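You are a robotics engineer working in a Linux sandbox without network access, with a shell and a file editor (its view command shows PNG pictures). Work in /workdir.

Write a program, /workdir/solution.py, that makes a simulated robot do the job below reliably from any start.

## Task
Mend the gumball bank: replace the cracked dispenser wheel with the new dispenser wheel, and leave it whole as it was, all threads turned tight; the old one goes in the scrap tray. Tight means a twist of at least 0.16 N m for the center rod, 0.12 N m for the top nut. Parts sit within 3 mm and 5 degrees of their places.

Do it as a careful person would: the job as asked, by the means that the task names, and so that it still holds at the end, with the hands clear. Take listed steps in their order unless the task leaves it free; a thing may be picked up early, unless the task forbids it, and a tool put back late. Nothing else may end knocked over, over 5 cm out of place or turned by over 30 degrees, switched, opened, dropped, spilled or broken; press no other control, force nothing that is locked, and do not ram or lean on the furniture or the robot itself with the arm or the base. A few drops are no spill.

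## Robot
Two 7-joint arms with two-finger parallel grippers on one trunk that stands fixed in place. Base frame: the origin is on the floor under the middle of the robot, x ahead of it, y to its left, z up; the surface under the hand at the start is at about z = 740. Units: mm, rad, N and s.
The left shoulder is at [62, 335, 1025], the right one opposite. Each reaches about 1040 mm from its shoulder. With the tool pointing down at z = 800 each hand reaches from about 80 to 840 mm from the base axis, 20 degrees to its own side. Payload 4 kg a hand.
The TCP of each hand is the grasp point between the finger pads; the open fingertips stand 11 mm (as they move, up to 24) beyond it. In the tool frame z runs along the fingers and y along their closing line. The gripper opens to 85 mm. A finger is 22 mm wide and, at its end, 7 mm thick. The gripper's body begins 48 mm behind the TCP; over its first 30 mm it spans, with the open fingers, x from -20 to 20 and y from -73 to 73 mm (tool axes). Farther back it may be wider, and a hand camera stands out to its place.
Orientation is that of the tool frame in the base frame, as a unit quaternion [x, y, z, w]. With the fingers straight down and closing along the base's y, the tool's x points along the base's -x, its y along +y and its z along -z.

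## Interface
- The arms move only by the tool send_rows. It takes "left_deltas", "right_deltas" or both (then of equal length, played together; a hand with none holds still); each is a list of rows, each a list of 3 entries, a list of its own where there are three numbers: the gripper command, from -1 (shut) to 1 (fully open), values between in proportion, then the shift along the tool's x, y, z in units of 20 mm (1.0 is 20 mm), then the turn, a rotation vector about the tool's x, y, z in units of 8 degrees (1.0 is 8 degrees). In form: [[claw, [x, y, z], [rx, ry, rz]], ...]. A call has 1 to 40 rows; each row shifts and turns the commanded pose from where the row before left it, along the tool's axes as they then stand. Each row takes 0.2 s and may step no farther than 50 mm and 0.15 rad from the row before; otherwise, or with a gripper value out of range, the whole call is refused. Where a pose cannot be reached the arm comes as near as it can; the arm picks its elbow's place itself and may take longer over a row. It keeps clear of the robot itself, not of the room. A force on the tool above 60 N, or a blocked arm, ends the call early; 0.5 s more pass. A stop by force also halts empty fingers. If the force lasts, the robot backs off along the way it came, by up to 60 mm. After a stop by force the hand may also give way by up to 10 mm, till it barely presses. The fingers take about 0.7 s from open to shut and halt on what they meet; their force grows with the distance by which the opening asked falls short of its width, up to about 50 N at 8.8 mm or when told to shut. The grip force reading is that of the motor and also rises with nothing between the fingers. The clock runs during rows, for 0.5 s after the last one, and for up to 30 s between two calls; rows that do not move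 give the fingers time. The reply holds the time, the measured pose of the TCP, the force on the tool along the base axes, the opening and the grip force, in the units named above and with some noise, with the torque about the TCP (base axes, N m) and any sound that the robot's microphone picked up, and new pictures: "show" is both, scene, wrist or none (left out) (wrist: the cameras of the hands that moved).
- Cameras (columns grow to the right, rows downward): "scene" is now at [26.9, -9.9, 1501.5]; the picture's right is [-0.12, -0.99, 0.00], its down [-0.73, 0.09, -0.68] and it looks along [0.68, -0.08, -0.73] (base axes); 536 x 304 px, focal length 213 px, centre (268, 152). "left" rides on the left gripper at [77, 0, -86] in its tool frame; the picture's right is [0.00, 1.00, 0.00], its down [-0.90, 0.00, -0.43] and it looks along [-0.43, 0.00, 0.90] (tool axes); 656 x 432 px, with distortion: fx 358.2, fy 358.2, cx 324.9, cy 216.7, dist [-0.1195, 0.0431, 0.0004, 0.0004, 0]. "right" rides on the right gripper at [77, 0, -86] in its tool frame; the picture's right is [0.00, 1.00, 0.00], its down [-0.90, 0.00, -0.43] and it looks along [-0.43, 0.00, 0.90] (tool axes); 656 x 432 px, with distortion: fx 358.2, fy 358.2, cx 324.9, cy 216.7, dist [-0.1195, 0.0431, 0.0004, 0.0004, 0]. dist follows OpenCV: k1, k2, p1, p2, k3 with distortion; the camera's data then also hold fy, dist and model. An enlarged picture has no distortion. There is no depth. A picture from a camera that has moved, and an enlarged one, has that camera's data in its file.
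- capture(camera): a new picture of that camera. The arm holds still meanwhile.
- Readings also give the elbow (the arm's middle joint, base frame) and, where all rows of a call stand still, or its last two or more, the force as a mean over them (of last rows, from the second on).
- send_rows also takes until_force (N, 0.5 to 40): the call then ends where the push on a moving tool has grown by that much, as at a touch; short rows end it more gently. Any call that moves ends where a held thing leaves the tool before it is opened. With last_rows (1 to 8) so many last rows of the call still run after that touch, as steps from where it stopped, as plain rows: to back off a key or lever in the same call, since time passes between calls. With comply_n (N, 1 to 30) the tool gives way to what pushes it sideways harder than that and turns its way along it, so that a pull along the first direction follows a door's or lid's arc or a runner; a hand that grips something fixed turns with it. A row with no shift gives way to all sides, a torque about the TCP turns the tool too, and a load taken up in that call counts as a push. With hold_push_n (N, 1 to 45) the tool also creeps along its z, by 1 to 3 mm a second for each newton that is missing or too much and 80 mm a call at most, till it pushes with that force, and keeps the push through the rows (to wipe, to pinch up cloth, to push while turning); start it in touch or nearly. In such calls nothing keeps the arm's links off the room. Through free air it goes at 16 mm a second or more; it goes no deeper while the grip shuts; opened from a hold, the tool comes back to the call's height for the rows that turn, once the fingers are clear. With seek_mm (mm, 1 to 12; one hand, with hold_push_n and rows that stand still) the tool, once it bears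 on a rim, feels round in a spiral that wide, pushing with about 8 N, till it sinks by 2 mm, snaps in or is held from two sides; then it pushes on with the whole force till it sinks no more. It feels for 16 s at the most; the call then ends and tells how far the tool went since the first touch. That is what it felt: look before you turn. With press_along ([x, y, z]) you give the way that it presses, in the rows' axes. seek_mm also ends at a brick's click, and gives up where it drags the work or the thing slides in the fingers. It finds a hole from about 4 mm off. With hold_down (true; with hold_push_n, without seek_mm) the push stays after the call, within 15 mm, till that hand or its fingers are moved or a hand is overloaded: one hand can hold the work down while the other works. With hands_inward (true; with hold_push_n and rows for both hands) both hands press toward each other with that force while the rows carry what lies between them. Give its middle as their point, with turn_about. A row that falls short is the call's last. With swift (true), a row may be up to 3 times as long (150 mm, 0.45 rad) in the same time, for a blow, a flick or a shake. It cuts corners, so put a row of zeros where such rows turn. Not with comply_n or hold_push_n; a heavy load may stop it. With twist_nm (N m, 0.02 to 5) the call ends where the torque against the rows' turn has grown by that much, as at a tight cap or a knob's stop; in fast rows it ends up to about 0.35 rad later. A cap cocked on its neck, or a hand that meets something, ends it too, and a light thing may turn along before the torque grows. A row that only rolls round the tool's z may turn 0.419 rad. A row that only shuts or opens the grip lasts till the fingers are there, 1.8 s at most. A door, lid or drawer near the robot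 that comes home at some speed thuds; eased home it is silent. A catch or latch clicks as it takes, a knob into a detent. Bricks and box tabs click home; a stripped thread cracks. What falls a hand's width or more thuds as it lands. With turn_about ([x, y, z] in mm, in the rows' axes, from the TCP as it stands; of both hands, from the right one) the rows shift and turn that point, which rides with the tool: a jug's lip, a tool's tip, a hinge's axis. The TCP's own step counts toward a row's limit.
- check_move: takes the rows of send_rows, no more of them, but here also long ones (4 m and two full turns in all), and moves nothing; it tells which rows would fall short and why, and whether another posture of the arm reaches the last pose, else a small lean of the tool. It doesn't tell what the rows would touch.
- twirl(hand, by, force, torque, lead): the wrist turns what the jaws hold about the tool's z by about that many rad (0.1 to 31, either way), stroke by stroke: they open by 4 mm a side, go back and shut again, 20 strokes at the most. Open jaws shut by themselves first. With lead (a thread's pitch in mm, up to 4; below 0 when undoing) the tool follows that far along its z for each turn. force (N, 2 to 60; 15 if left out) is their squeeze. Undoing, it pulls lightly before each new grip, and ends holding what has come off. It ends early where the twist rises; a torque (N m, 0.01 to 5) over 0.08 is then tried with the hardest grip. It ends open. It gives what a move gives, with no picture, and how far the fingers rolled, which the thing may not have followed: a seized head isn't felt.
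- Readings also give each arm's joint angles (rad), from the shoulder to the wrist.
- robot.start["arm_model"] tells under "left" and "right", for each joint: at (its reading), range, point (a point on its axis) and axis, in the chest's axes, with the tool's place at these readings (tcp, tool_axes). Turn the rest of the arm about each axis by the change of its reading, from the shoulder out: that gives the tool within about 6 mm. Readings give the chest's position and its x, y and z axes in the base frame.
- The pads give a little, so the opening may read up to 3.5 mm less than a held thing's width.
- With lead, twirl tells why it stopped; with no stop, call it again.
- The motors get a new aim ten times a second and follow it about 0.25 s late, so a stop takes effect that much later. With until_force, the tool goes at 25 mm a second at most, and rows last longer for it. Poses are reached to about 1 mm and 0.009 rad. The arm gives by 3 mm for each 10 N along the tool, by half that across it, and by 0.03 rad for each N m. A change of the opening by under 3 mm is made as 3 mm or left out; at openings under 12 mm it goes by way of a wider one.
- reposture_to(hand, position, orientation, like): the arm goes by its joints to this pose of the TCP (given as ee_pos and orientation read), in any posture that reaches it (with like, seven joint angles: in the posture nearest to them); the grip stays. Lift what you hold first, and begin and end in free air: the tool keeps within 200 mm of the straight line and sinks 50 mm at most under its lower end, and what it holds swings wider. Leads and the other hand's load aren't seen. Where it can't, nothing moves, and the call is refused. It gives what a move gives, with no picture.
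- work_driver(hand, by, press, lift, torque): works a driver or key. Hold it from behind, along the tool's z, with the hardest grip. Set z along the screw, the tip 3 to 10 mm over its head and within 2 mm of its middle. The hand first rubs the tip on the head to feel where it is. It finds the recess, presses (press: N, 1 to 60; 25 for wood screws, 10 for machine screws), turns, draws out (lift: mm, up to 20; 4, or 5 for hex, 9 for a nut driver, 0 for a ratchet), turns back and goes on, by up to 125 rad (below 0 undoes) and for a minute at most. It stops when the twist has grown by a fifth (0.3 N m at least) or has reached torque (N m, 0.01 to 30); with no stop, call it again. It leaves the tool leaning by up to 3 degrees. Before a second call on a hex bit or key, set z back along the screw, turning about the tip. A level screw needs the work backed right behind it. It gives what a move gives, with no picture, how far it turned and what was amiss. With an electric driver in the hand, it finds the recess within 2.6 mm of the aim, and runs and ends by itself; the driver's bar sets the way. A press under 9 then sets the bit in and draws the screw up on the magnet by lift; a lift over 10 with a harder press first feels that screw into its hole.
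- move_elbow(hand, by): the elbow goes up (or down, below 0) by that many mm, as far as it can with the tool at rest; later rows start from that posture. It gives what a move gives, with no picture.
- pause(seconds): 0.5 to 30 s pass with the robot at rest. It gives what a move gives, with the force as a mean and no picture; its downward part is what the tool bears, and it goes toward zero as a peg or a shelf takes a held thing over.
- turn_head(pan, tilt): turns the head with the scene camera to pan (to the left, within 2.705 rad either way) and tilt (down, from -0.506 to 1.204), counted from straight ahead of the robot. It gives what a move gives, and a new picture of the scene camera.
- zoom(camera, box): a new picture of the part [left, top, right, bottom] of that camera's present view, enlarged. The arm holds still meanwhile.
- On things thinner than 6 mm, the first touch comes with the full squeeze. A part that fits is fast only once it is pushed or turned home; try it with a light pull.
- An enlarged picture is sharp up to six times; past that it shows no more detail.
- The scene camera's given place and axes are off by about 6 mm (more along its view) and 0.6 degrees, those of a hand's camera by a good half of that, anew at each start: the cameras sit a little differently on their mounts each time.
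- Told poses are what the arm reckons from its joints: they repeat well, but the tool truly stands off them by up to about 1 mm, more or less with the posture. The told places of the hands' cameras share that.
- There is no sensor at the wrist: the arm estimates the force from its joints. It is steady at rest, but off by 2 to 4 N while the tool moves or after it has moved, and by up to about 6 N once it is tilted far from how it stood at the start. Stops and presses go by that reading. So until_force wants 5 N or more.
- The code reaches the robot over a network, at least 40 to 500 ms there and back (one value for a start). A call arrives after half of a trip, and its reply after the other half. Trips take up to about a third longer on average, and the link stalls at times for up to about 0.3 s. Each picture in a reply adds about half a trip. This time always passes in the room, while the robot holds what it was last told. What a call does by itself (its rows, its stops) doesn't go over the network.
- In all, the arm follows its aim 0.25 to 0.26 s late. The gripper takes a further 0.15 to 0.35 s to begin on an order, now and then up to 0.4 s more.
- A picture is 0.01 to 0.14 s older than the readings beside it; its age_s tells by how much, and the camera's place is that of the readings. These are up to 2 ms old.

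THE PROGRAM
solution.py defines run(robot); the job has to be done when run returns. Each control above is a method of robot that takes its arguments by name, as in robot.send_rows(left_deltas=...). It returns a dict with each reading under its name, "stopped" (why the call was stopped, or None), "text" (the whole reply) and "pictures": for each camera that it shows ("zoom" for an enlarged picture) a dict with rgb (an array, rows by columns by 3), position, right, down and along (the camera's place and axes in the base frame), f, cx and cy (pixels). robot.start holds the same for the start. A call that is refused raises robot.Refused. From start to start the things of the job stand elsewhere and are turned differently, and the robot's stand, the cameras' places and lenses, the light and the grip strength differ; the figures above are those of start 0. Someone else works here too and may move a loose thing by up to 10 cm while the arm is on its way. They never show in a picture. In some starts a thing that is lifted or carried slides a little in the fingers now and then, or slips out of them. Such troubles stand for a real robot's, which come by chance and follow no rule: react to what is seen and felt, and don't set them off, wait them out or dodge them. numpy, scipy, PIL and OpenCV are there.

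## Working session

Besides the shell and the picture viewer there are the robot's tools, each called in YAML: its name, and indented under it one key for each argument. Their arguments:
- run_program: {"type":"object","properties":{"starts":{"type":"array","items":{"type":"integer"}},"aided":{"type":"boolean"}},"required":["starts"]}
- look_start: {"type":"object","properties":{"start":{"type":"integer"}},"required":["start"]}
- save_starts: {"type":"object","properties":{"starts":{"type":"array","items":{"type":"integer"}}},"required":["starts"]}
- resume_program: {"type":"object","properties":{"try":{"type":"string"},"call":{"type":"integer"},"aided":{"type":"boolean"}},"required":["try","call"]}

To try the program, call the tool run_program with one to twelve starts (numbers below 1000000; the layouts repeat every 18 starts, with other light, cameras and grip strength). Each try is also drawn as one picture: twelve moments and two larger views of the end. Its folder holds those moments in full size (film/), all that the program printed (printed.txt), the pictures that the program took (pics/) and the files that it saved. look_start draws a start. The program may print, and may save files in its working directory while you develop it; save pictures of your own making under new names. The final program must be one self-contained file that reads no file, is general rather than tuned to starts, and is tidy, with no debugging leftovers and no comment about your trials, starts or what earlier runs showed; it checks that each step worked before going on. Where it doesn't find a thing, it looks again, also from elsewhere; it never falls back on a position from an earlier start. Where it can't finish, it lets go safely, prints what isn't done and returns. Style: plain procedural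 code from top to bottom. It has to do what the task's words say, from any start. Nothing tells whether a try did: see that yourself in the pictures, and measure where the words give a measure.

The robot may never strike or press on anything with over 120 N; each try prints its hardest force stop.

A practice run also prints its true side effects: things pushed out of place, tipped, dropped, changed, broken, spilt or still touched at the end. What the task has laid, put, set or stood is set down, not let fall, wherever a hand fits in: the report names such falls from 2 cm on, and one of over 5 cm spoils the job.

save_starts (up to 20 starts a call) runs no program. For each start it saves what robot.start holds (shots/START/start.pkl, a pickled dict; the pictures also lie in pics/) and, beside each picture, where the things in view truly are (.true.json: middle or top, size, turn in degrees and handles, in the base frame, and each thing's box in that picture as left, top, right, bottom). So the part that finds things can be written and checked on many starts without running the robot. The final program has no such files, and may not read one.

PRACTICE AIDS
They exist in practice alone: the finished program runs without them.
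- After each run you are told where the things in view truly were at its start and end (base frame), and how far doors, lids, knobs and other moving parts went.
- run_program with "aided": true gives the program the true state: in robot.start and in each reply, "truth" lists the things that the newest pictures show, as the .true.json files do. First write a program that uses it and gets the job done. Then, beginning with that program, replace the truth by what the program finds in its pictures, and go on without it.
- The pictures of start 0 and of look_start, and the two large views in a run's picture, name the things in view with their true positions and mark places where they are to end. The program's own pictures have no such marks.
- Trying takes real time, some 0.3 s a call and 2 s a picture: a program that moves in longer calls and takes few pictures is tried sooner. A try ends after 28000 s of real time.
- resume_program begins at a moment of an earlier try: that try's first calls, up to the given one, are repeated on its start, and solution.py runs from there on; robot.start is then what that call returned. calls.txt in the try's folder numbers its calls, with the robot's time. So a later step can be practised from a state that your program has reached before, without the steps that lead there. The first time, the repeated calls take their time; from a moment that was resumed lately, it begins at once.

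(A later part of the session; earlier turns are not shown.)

```bash
cd /workdir && cat dev/e9.py && cat dev/mont.py && ls runs/008_start1 runs/011_start0 && cat shots/0/pics/*scene.true.json | head -150
```

```text
def at(xy, z): return [xy[0], xy[1], z]
h = 'right'
def both(targets):
    rows = {k: rows_to(k, p, R, step=45) for k, (p, R) in targets.items()}
    n = max(len(r) for r in rows.values())
    for k in rows: rows[k] += [[S.claw[k], [0, 0, 0], [0, 0, 0]]] * (n - len(rows[k]))
    return note(S.robot.send_rows(**{k + '_deltas': r for k, r in rows.items()}))
def zt(P, half, name):
    p, R = pose(h)
    base = S.robot.start['pictures'][h]
    p0, R0 = np.array(S.robot.start[h + '_ee_pos']), Rot.from_quat(S.robot.start[h + '_orientation'])
    Q = R0.apply(R.inv().apply(np.array(P) - p)) + p0
    pic = zp(h, base, Q, half, name)
    pic['tcp'] = S.last[h + '_ee_pos']; pic['quat'] = S.last[h + '_orientation']; pic['w'] = S.last[h + '_grip_width']; pic['truth'] = dict(S.truth)
    pickle.dump(pic, open(name + '.pkl', 'wb'))
def run(robot):
    init(robot)
    B = np.array(S.truth['top nut']['centre'][:2]) if 'top nut' in S.truth else np.array(S.truth['baffle cone']['centre'][:2])
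    both({'left': ([280, 450, 1120], down(90)), 'right': ([280, -450, 1120], down(-90))})
    print(S.last['left_joint angles'], S.last['right_joint angles'], S.last['left_elbow'], S.last['right_elbow'])
    r = note(robot.turn_head(pan=0, tilt=0.95)); save('scene', r['pictures']['scene'])
    zoom('scene', [100, 60, 436, 250], 'scene_z')
    pickle.dump(S.truth, open('truth.pkl', 'wb'))
    for i, yaw in enumerate((-30, -120, -210, -290)):
        move(h, at(B, 1012), down(yaw)); st(h, 'cal'); print(S.last['right_joint angles'])
        zt(at(B, 955), 110, f'cal{i}')
    move(h, at(B, 1012), down(-190))
    R = down(-90)
    for i, d in enumerate(((-50, 0, 0), (0, -60, 0), (-50, -40, 70))):
        move(h, np.array(at(B, 1012)) + d, R); zt(at(B, 955), 110, f'cal{i + 4}')
    move(h, at(B, 1012), R); cap(h, 'bank')
    grip(h, 0)
    move(h, at(B, 1005), R)
    move(h, at(B, 992), R, step=1.5, until_force=5); st(h, 'touch')
    move(h, at(B, 1012), R)
    W = np.array(S.truth['new dispenser wheel']['centre'][:2])
    for k in range(3):
        move(h, at(W, max(pose(h)[0][2], 900)), R, claw=0.2)
        move(h, at(W, 815), R)
        zt(at(W, 750), 140, f'w{k}'); tr('new dispenser wheel')
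        W2 = np.array(S.truth['new dispenser wheel']['centre'][:2])
        if np.linalg.norm(W2 - W) > 2:
            print('MOVED', W, W2); W = W2; move(h, at(W, 815), R)
        move(h, at(W, 773.5), R); grip(h, 17); st(h, 'grip')
        zt(at(W, 750), 150, f'g{k}'); tr('new dispenser wheel')
        move(h, at(W, 900), R, step=20); st(h, 'up')
        zt(at(W, 877), 150, f'h{k}'); tr('new dispenser wheel')
        W = np.array([(330, -200), (380, -380), (330, -100)][k], float)
        move(h, at(W, 900), R, step=25); st(h, 'carried')
        zt(at(W, 877), 150, f'i{k}'); tr('new dispenser wheel')
        if S.last['right_grip_width'] < 22:
            print('LOST'); cap('scene', 'lost'); tr('new dispenser wheel'); return
        move(h, at(W, 785), R)
        move(h, at(W, 765), R, step=2, until_force=6); st(h, 'down'); grip(h, 50)
        move(h, at(W, 900), R)
        move(h, at(B + (-150, -100), 1000), R)
import sys
from PIL import Image
out, cols = sys.argv[1], int(sys.argv[2]); fs = sys.argv[3:]
rot = 0
if fs[0] == '-r': rot = 180; fs = fs[1:]
ims = [Image.open(f).convert('RGB').rotate(rot) for f in fs]
w = max(i.size[0] for i in ims); h = max(i.size[1] for i in ims)
M = Image.new('RGB', (w*cols, h*((len(ims)+cols-1)//cols)))
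for i, im in enumerate(ims): M.paste(im, ((i % cols)*w, (i//cols)*h))
M.save(out)
runs/008_start1:
all.pkl
all.png
all_scene.pkl
all_scene.png
calls.txt
collar_above.pkl
collar_above.png
collar_above_z.pkl
collar_above_z.png
collar_held.pkl
collar_held.png
collar_held_z.pkl
collar_held_z.png
collar_parked.pkl
collar_parked.png
collar_parked_z.pkl
collar_parked_z.png
collar_side.pkl
collar_side.png
collar_side_z.pkl
collar_side_z.png
cone_above.pkl
cone_above.png
cone_above_z.pkl
cone_above_z.png
cone_held.pkl
cone_held.png
cone_held_z.pkl
cone_held_z.png
cone_parked.pkl
cone_parked.png
cone_parked_z.pkl
cone_parked_z.png
cone_side.pkl
cone_side.png
cone_side_z.pkl
cone_side_z.png
film
film.png
globe_above.pkl
globe_above.png
globe_above_z.pkl
globe_above_z.png
globe_held.pkl
globe_held.png
globe_held_z.pkl
globe_held_z.png
globe_parked.pkl
globe_parked.png
globe_parked_z.pkl
globe_parked_z.png
globe_side.pkl
globe_side.png
globe_side_z.pkl
globe_side_z.png
k0.pkl
k0.png
k3.pkl
k3.png
k6.pkl
k6.png
k7.pkl
k7.png
lid_above.pkl
lid_above.png
lid_above_z.pkl
lid_above_z.png
lid_held.pkl
lid_held.png
lid_held_z.pkl
lid_held_z.png
lid_parked.pkl
lid_parked.png
lid_parked_z.pkl
lid_parked_z.png
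lid_side.pkl
lid_side.png
lid_side_z.pkl
lid_side_z.png
nut_held.pkl
nut_held.png
nut_held_z.pkl
nut_held_z.png
nut_parked.pkl
nut_parked.png
nut_parked_z.pkl
nut_parked_z.png
nut_side.pkl
nut_side.png
nut_side_z.pkl
nut_side_z.png
pics
post.pkl
post.png
post_side.pkl
post_side.png
post_side_z.pkl
post_side_z.png
post_z.pkl
post_z.png
printed.txt
rod_above.pkl
rod_above.png
rod_above_z.pkl
rod_above_z.png
rod_held.pkl
rod_held.png
rod_held_z.pkl
rod_held_z.png
rod_parked.pkl
rod_parked.png
rod_parked_z.pkl
rod_parked_z.png
rod_side.pkl
rod_side.png
rod_side0.pkl
rod_side0.png
rod_side0_z.pkl
rod_side0_z.png
rod_side_z.pkl
rod_side_z.png
solution.py
star_above.pkl
star_above.png
star_above_z.pkl
star_above_z.png
star_held.pkl
star_held.png
star_held_z.pkl
star_held_z.png
star_parked.pkl
star_parked.png
star_parked_z.pkl
star_parked_z.png
star_side.pkl
star_side.png
star_side_z.pkl
star_side_z.png
wheel_above.pkl
wheel_above.png
wheel_above_z.pkl
wheel_above_z.png
wheel_held.pkl
wheel_held.png
wheel_held_z.pkl
wheel_held_z.png
wheel_parked.pkl
wheel_parked.png
wheel_parked_z.pkl
wheel_parked_z.png
wheel_side.pkl
wheel_side.png
wheel_side_z.pkl
wheel_side_z.png

runs/011_start0:
bank.pkl
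bank.png
cal0.pkl
cal0.png
cal1.pkl
cal1.png
cal2.pkl
cal2.png
cal3.pkl
cal3.png
cal4.pkl
cal4.png
cal5.pkl
cal5.png
cal6.pkl
cal6.png
calls.txt
film
film.png
g0.pkl
g0.png
g1.pkl
g1.png
g2.pkl
g2.png
h0.pkl
h0.png
h1.pkl
h1.png
h2.pkl
h2.png
i0.pkl
i0.png
i1.pkl
i1.png
i2.pkl
i2.png
pics
printed.txt
scene.pkl
scene.png
scene_z.pkl
scene_z.png
solution.py
truth.pkl
w0.pkl
w0.png
w1.pkl
w1.png
w2.pkl
w2.png
{"time_s": 0.0, "things": [{"name": "new dispenser wheel", "centre": [608.0, -255.0, 750.0], "size": [77.0, 77.0, 20.0], "yaw": -27.0, "tilt": 0, "foot_top_z": [740.0, 760.0], "box": [301, 162, 319, 176]}, {"name": "baffle cone", "centre": [625.0, -100.0, 849.0], "size": [52.0, 52.0, 15.0], "yaw": -90.0, "tilt": 0, "foot_top_z": [842.0, 857.0], "box": [269, 152, 282, 159]}, {"name": "stirrer star", "centre": [625.0, -100.0, 863.0], "size": [54.0, 54.0, 12.0], "yaw": -90.0, "tilt": 0, "foot_top_z": [857.0, 868.0]}, {"name": "clear globe", "centre": [625.0, -100.0, 884.0], "size": [106.0, 103.0, 102.0], "yaw": -90.0, "tilt": 0, "foot_top_z": [833.0, 935.0], "box": [263, 139, 289, 163]}, {"name": "neck collar", "centre": [625.0, -100.0, 937.0], "size": [55.0, 55.0, 16.0], "yaw": -90.0, "tilt": 0, "foot_top_z": [929.0, 945.0], "box": [269, 138, 283, 143]}, {"name": "domed lid", "centre": [625.0, -100.0, 949.0], "size": [53.0, 53.0, 20.0], "yaw": -90.0, "tilt": 0, "foot_top_z": [939.0, 959.0], "box": [269, 131, 283, 141]}, {"name": "center rod", "centre": [625.0, -100.0, 918.0], "size": [26.0, 26.0, 98.0], "yaw": -90.0, "tilt": 0, "foot_top_z": [870.0, 967.0]}, {"name": "top nut", "centre": [625.0, -100.0, 967.0], "size": [26.0, 26.0, 17.0], "yaw": -90.0, "tilt": 0, "foot_top_z": [959.0, 976.0], "box": [273, 129, 280, 136]}, {"name": "cracked dispenser wheel", "centre": [625.0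, -100.0, 832.0], "size": [77.0, 77.0, 20.0], "yaw": -90.0, "tilt": 0, "foot_top_z": [822.0, 842.0], "box": [266, 150, 285, 163]}, {"name": "scrap", "top": [745.0, 245.0, 744.0], "size": [134.0, 124.0], "yaw": -84.0}, {"name": "gumball bank stand", "centre": [624.0, -100.0, 810.0], "size": [150.0, 151.0, 140.0], "yaw": -90.0, "tilt": 0, "foot_top_z": [740.0, 880.0], "box": [259, 146, 292, 183]}]}
```

```bash
cd /workdir && R=runs/008_start1; python3 dev/mont.py pics/m.png 3 $R/nut_side_z.png $R/lid_side_z.png $R/collar_side_z.png $R/globe_side_z.png $R/rod_side_z.png $R/star_side_z.png $R/cone_side_z.png $R/wheel_side_z.png $R/post_side_z.png; python3 dev/mont.py pics/m2.png 3 $R/lid_above_z.png $R/collar_above_z.png $R/globe_above_z.png $R/rod_above_z.png $R/star_above_z.png $R/cone_above_z.png $R/wheel_above_z.png $R/post_z.png $R/all.png;  python3 dev/mont.py pics/m3.png 3 $R/nut_held_z.png $R/lid_held_z.png $R/collar_held_z.png $R/globe_held_z.png $R/rod_held_z.png $R/star_held_z.png $R/cone_held_z.png $R/wheel_held_z.png $R/globe_held.png; cat dev/e6.py | head -80
```

```text
B = np.array([575., 0])
def at(xy, z): return [xy[0], xy[1], z]
def roll_rows(claw, ang, dz, step=0.41):
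    n = int(np.ceil(abs(ang) / step))
    return [[claw, [0, 0, dz / n / 20], [0, 0, np.degrees(ang / n) / 8]]] * n
def j7(h): return S.last[h + '_joint angles'][6]
def side(name, P):
    p = cap('left', name); zp('left', p, P, 90, name + '_z')

def park(h, name, tag, xy, ztcp, foot, w, R, zup):
    move(h, at(B, zup), R, step=10); st(h, name + ' lifted')
    p = cap(h, tag + '_held'); zp(h, p, at(B, zup - 20), 130, tag + '_held_z'); tr(name)
    side(tag + '_side', at(B, zup - (ztcp - foot) - 5))
    move(h, at(xy, zup), R)
    z = 740 + ztcp - foot
    move(h, at(xy, z + 5), R)
    move(h, at(xy, z - 6), R, step=1, until_force=6); st(h, f'down expect {z}')
    grip(h, min(85, w + 16))
    move(h, at(xy, z + 40), R)
    p = cap(h, tag + '_parked'); tr(name); zp(h, p, at(xy, z - 24), 110, tag + '_parked_z')
    move(h, at(xy, 1020), R)

def take(h, name, tag, ztip, w, R, above=1020):
    move(h, at(B, 1020), R)
    if above < 1020: move(h, at(B, above), R)
    p = cap(h, tag + '_above'); zp(h, p, at(B, ztip + 10), 90, tag + '_above_z')
    grip(h, min(85, w + 14))
    z = ztip + tip(w)
    move(h, at(B, z), R, step=15); st(h, name + ' at')
    grip(h, w - 7); st(h, name + ' gripped')
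    return z

def run(robot):
    init(robot)
    h = 'right'; R = down(-90)
    move('left', [480, 260, 1060], down(-60, 30))
    move('left', [520, 190, 1040], down(-70, 70)); st('left')
    move(h, at(B, 991), R); grip(h, 19); st(h)
    park(h, 'top nut', 'nut', (440, -80), 991, 965, 26, R, 1020)
    z = take(h, 'domed lid', 'lid', 946, 53, R)
    park(h, 'domed lid', 'lid', (440, -170), z, 939, 53, R, 1015)
    z = take(h, 'neck collar', 'collar', 934, 55, R)
    park(h, 'neck collar', 'collar', (440, -260), z, 929, 55, R, 1015)
    z = take(h, 'clear globe', 'globe', 923.5, 51, R)
    park(h, 'clear globe', 'globe', (400, -420), z, 833, 51, R, 1090)
    move('left', [520, 190, 990], down(-70, 70)); st('left')
    z = take(h, 'center rod', 'rod', 906, 26, R)
    side('rod_side0', at(B, 900))
    wo, wc = 36 / 42.5 - 1, 18 / 42.5 - 1
    for k in range(14):
        grip(h, 36)
        send(h, roll_rows(wo, 2.2 + j7(h), 0))
        move(h, at(B, z))
        send(h, [[wc, [0, 0, 0], [0, 0, 0]]])
        r = send(h, roll_rows(wc, -4.9, -4.9 / 6.283)); st(h, 'turn')
        z += 4.9 / 6.283
        z0 = pose(h)[0][2]
        send(h, [[wc, [0, 0, -0.1], [0, 0, 0]]]); st(h, 'pull')
        free = pose(h)[0][2] - z0 > 1
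        send(h, [[wc, [0, 0, 0.1], [0, 0, 0]]])
        if k % 3 == 0 or free: cap('left', f'k{k}'); tr('center rod')
        if free: break
    print('strokes', k + 1, z)
    move(h, at(B, z + 20), step=5)
    move(h, at(B, z + 20), R)
    park(h, 'center rod', 'rod', (300, -300), z, 870 + z - 930, 26, R, 1000)
    move('left', [520, 190, 950], down(-70, 70)); st('left')
    R = down(-135)
    z = take(h, 'stirrer star', 'star', 858, 24, R, 930)
    park(h, 'stirrer star', 'star', (330, -170), z, 857, 24, R, 930)
    R = down(-90)
    z = take(h, 'baffle cone', 'cone', 847.5, 24, R, 920)
    park(h, 'baffle cone', 'cone', (330, -60), z, 842, 24, R, 930)
    z = take(h, 'cracked dispenser wheel', 'wheel', 831.5, 24, R, 910)
    park(h, 'cracked dispenser wheel', 'wheel', (380, 80), z, 822, 24, R, 930)
    move(h, at(B, 1020), R)
    move(h, at(B, 910), R)
    p = cap(h, 'post'); zp(h, p, at(B, 860), 90, 'post_z'); side('post_side', at(B, 860))
    move(h, [400, -200, 1020], R)
    cap(h, 'all'); cap('scene', 'all_scene')
```

View /workdir/pics/m.png

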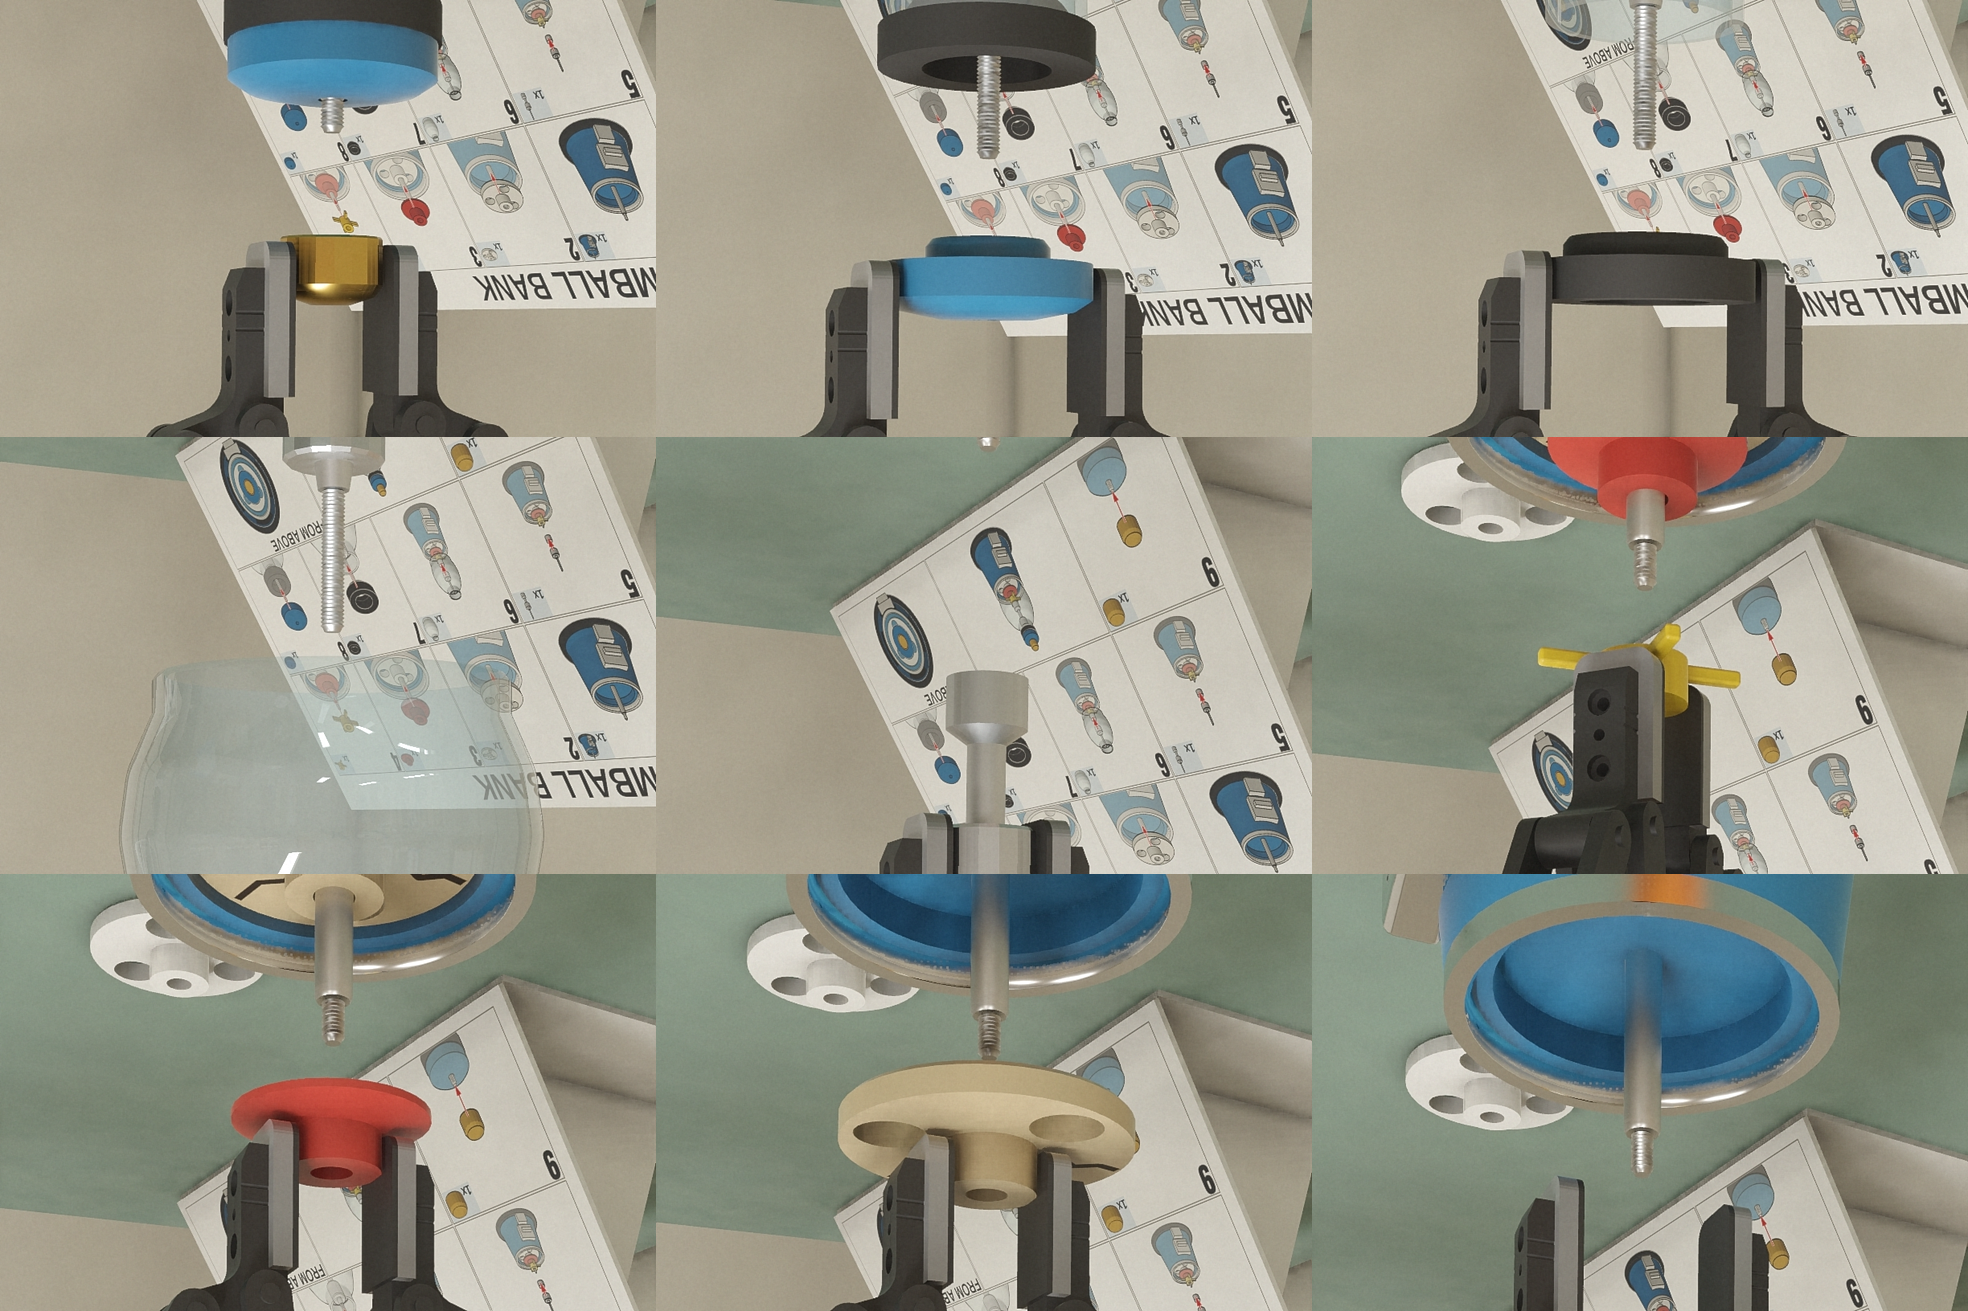

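View /workdir/pics/m2.png

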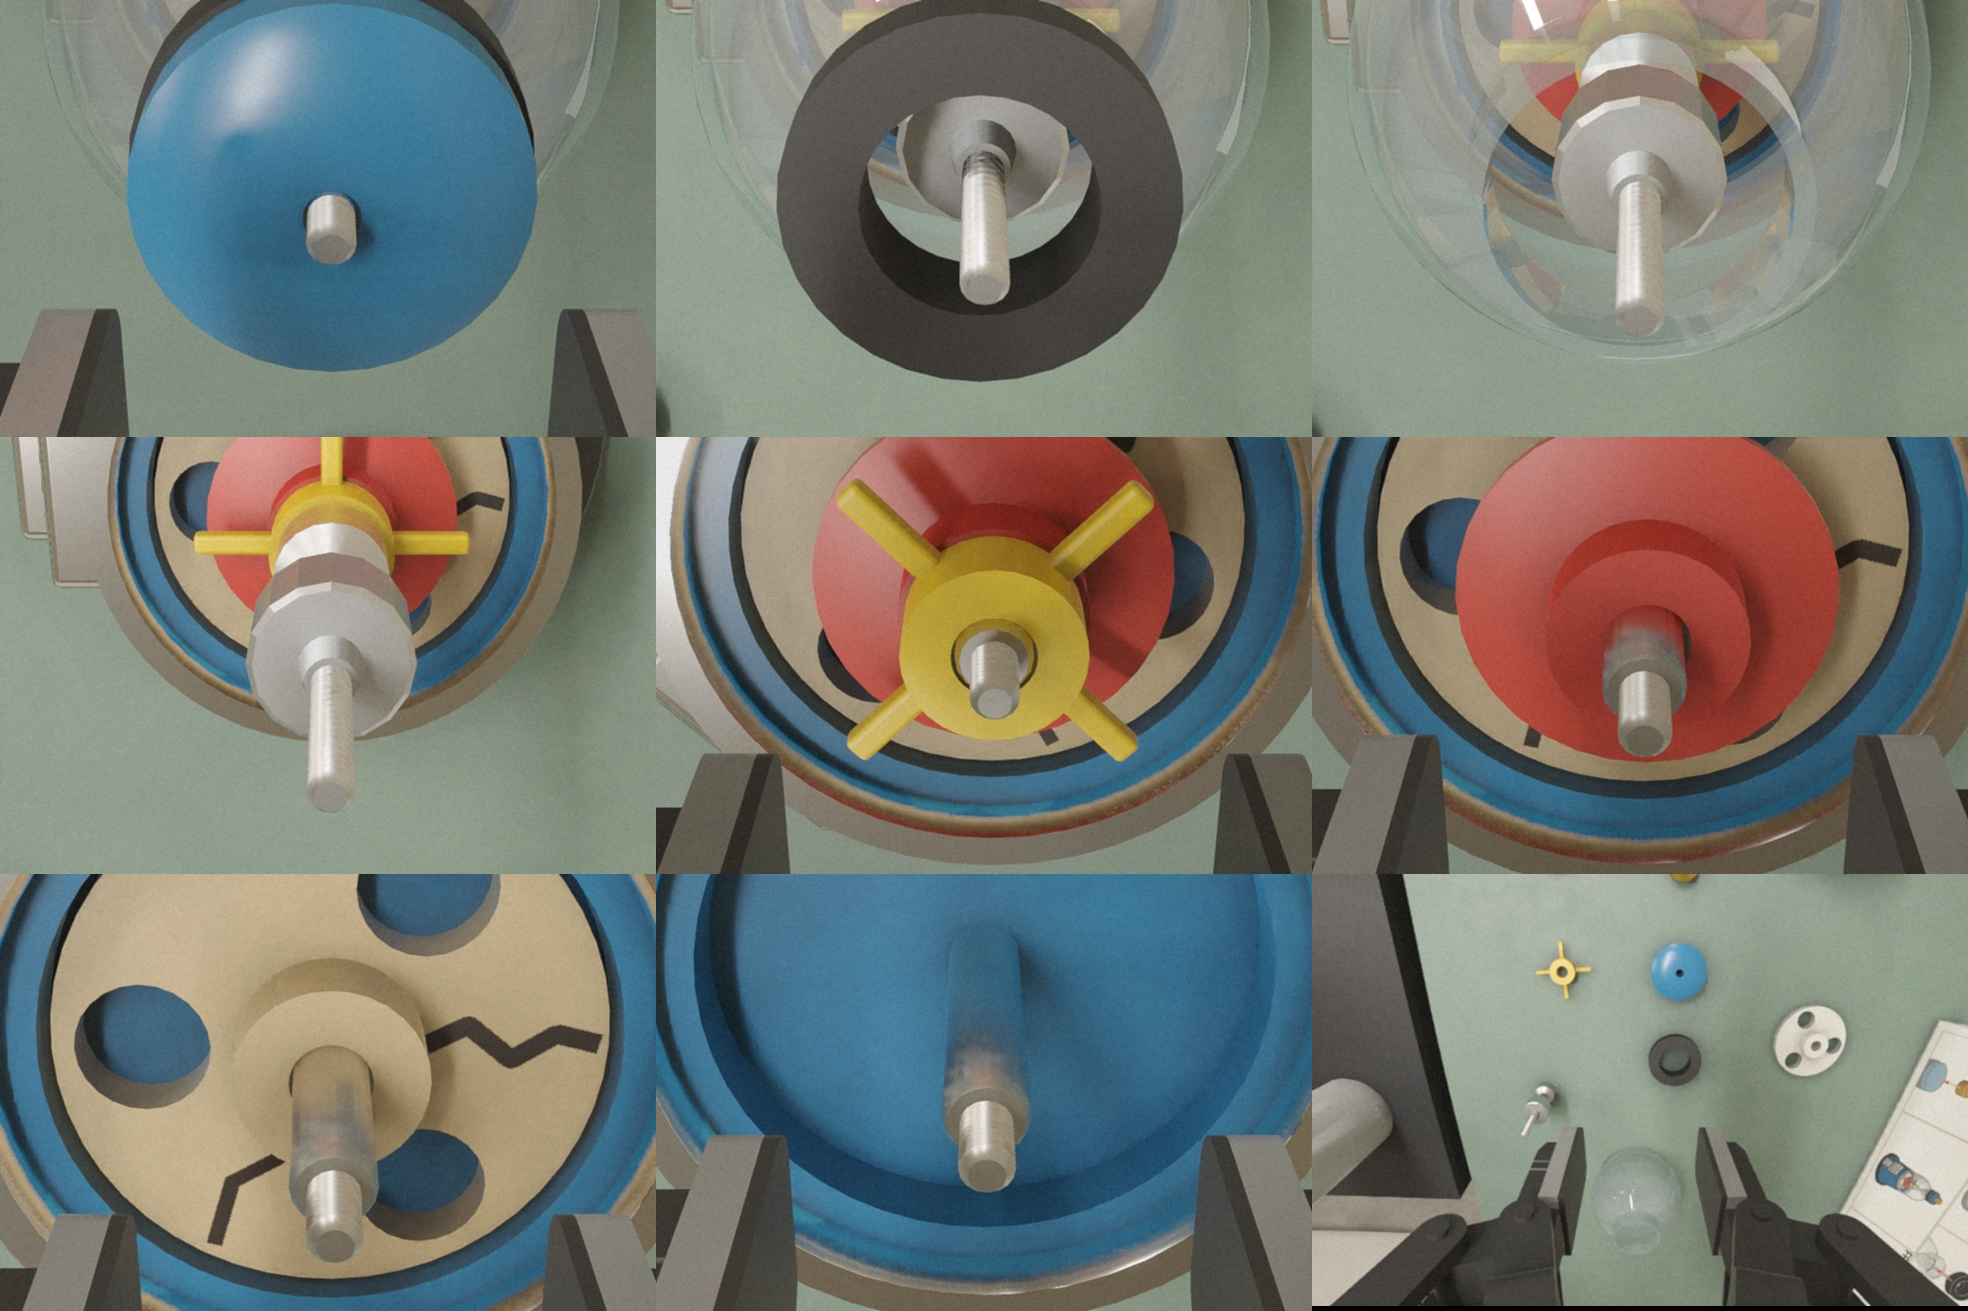

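View /workdir/pics/m3.png

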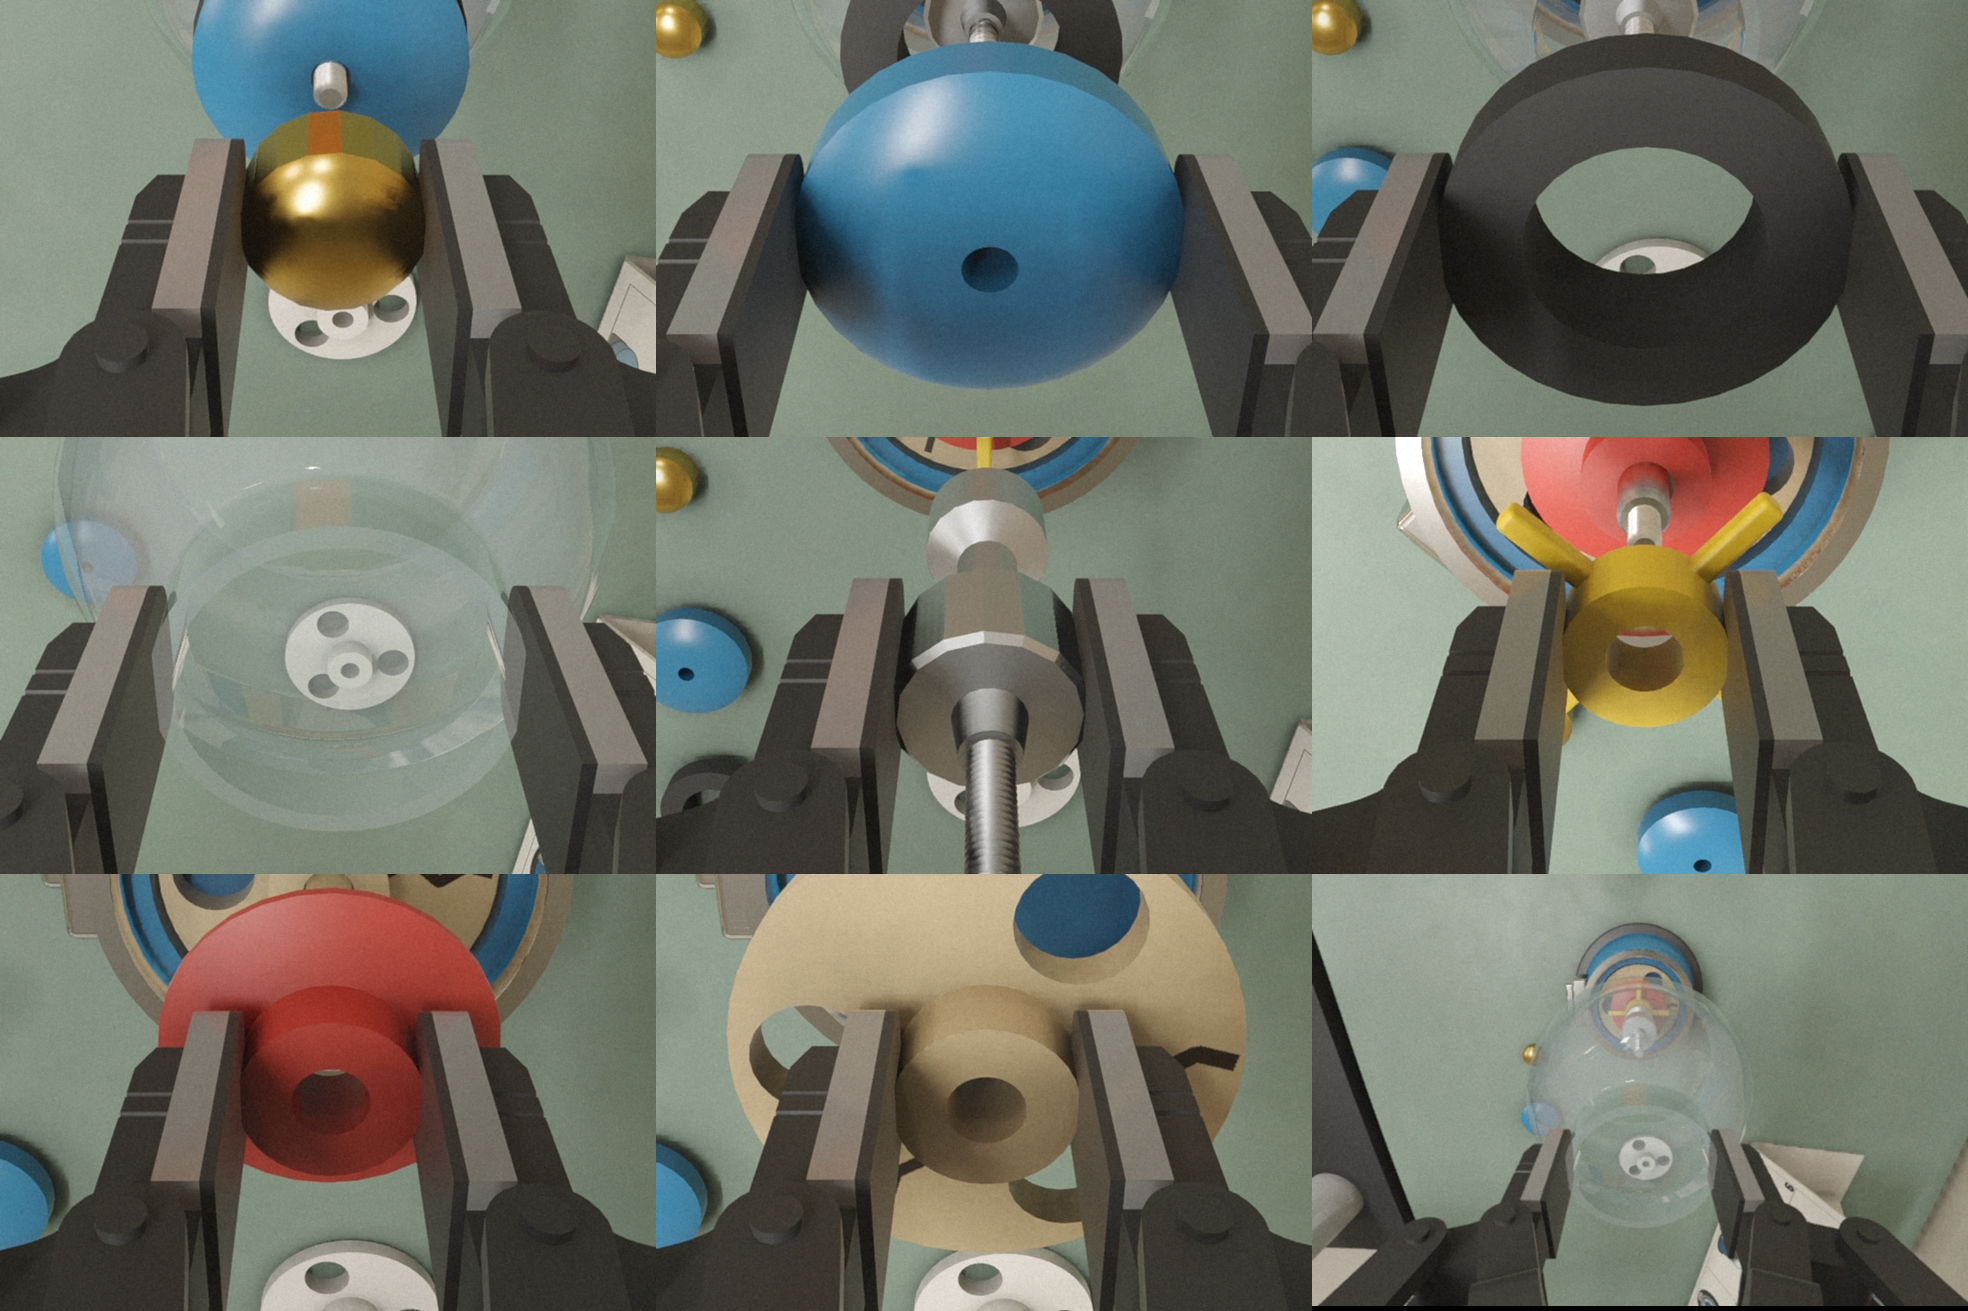

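```bash
cd /workdir && df -h . | tail -1; ls runs/011_start0/pics | head -8; cat runs/011_start0/pics/$(ls runs/011_start0/pics | grep json | sed -n 3p) | cut -c1-600; echo; head -12 runs/011_start0/calls.txt | cut -c1-200; python3 - <<'E'
import pickle
p=pickle.load(open('runs/011_start0/cal0.pkl','rb')); print({k:(v if k not in('rgb','truth') else '') for k,v in p.items()})
p=pickle.load(open('runs/011_start0/bank.pkl','rb')); print({k:(v if k not in('rgb','truth') else '') for k,v in p.items()})
s=pickle.load(open('shots/0/start.pkl','rb')); print(s.keys()); print(s['arm_model']['right'])
E
python3 dev/mont.py pics/m.png 3 runs/011_start{0,2,3,4,5,6,7,8,9,12,13,14}/scene.png
```

```text
/dev/vda        252G  2.1G   80G   3% /
000_left.json
000_left.png
000_right.json
000_right.png
000_scene.json
000_scene.png
002_scene.json
002_scene.png
{"position": [26.9, -9.9, 1501.5], "right": [-0.1196, -0.9928, 0.0], "down": [-0.7279, 0.0877, -0.68], "along": [0.6752, -0.0813, -0.7332], "f": 212.7, "cx": 268.0, "cy": 152.0, "age_s": 0.044}

1 3.1 s send_rows
2 4.3 s turn_head
3 4.5 s zoom
4 8.6 s send_rows
5 8.7 s zoom
6 11.8 s send_rows
7 11.9 s zoom
8 15.8 s send_rows
9 15.9 s zoom
10 18.7 s send_rows
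11 18.8 s zoom
12 22.3 s send_rows
{'position': array([ 559.1,  -63. , 1099.6]), 'right': array([ 5.029e-01,  8.643e-01, -6.000e-04]), 'down': array([ 0.7793, -0.4531,  0.433 ]), 'along': array([ 0.374 , -0.2182, -0.9014]), 'f': 1049.5, 'cx': 318.7, 'cy': 183.3, 'age_s': 0.037, 'rgb': '', 'tcp': [625.2, -101.3, 1013.5], 'quat': [0.26, 0.965, 0.0, 0.002], 'w': 85.1, 'truth': ''}
{'position': array([ 626.2,  -24. , 1097.4]), 'right': array([ 1.    , -0.0013, -0.0025]), 'down': array([-1.000e-04, -9.023e-01,  4.311e-01]), 'along': array([-0.0028, -0.4311, -0.9023]), 'f': 358.2, 'cx': 324.9, 'cy': 216.7, 'fy': 358.2, 'dist': array([-0.1195,  0.0431,  0.0004,  0.0004,  0.    ]), 'model': 'radial', 'age_s': 0.047, 'rgb': ''}
dict_keys(['stopped', 'text', 't', 'left_ee_pos', 'left_orientation', 'left_contact_force', 'left_wrist_torque', 'left_grip_width', 'left_gripper_force', 'left_joint angles', 'left_elbow', 'right_ee_pos', 'right_orientation', 'right_contact_force', 'right_wrist_torque', 'right_grip_width', 'right_gripper_force', 'right_joint angles', 'right_elbow', 'chest position', 'chest axes', 'head pan, tilt', 'pictures', 'arm_model'])
{'at': [0.53023, 0.05149, -0.01274, 1.30603, 0.0007, 1.78442, 2.5981], 'range': [[-3.05433, 3.05433], [-2.19911, 2.19911], [-3.05433, 3.05433], [0.03491, 2.53073], [-3.05433, 3.05433], [-2.04204, 2.04204], [-3.05433, 3.05433]], 'point': [[60.0, -330.0, -128.4], [62.7, -334.6, 0.0], [75.3, -334.7, 210.1], [81.3, -323.7, 420.2], [252.4, -213.1, 464.3], [341.0, -159.4, 486.8], [340.9, -159.3, 319.3]], 'axis': [[0.0, 0.0, 1.0], [-0.5057, 0.8627, 0.0], [-0.0444, -0.026, -0.9987], [-0.5166, 0.8562, 0.0007], [-0.8369, -0.5048, -0.2118], [-0.5165, 0.8563, -0.0001], [0.0002, 0.0002, 1.0]], 'slides': [False, False, False, False, False, False, False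], 'tcp': [340.9, -159.4, 177.3], 'tool_axes': [[-1.0, 0.0007, 0.0002], [0.0007, 1.0, -0.0002], [-0.0002, -0.0002, -1.0]]}
```

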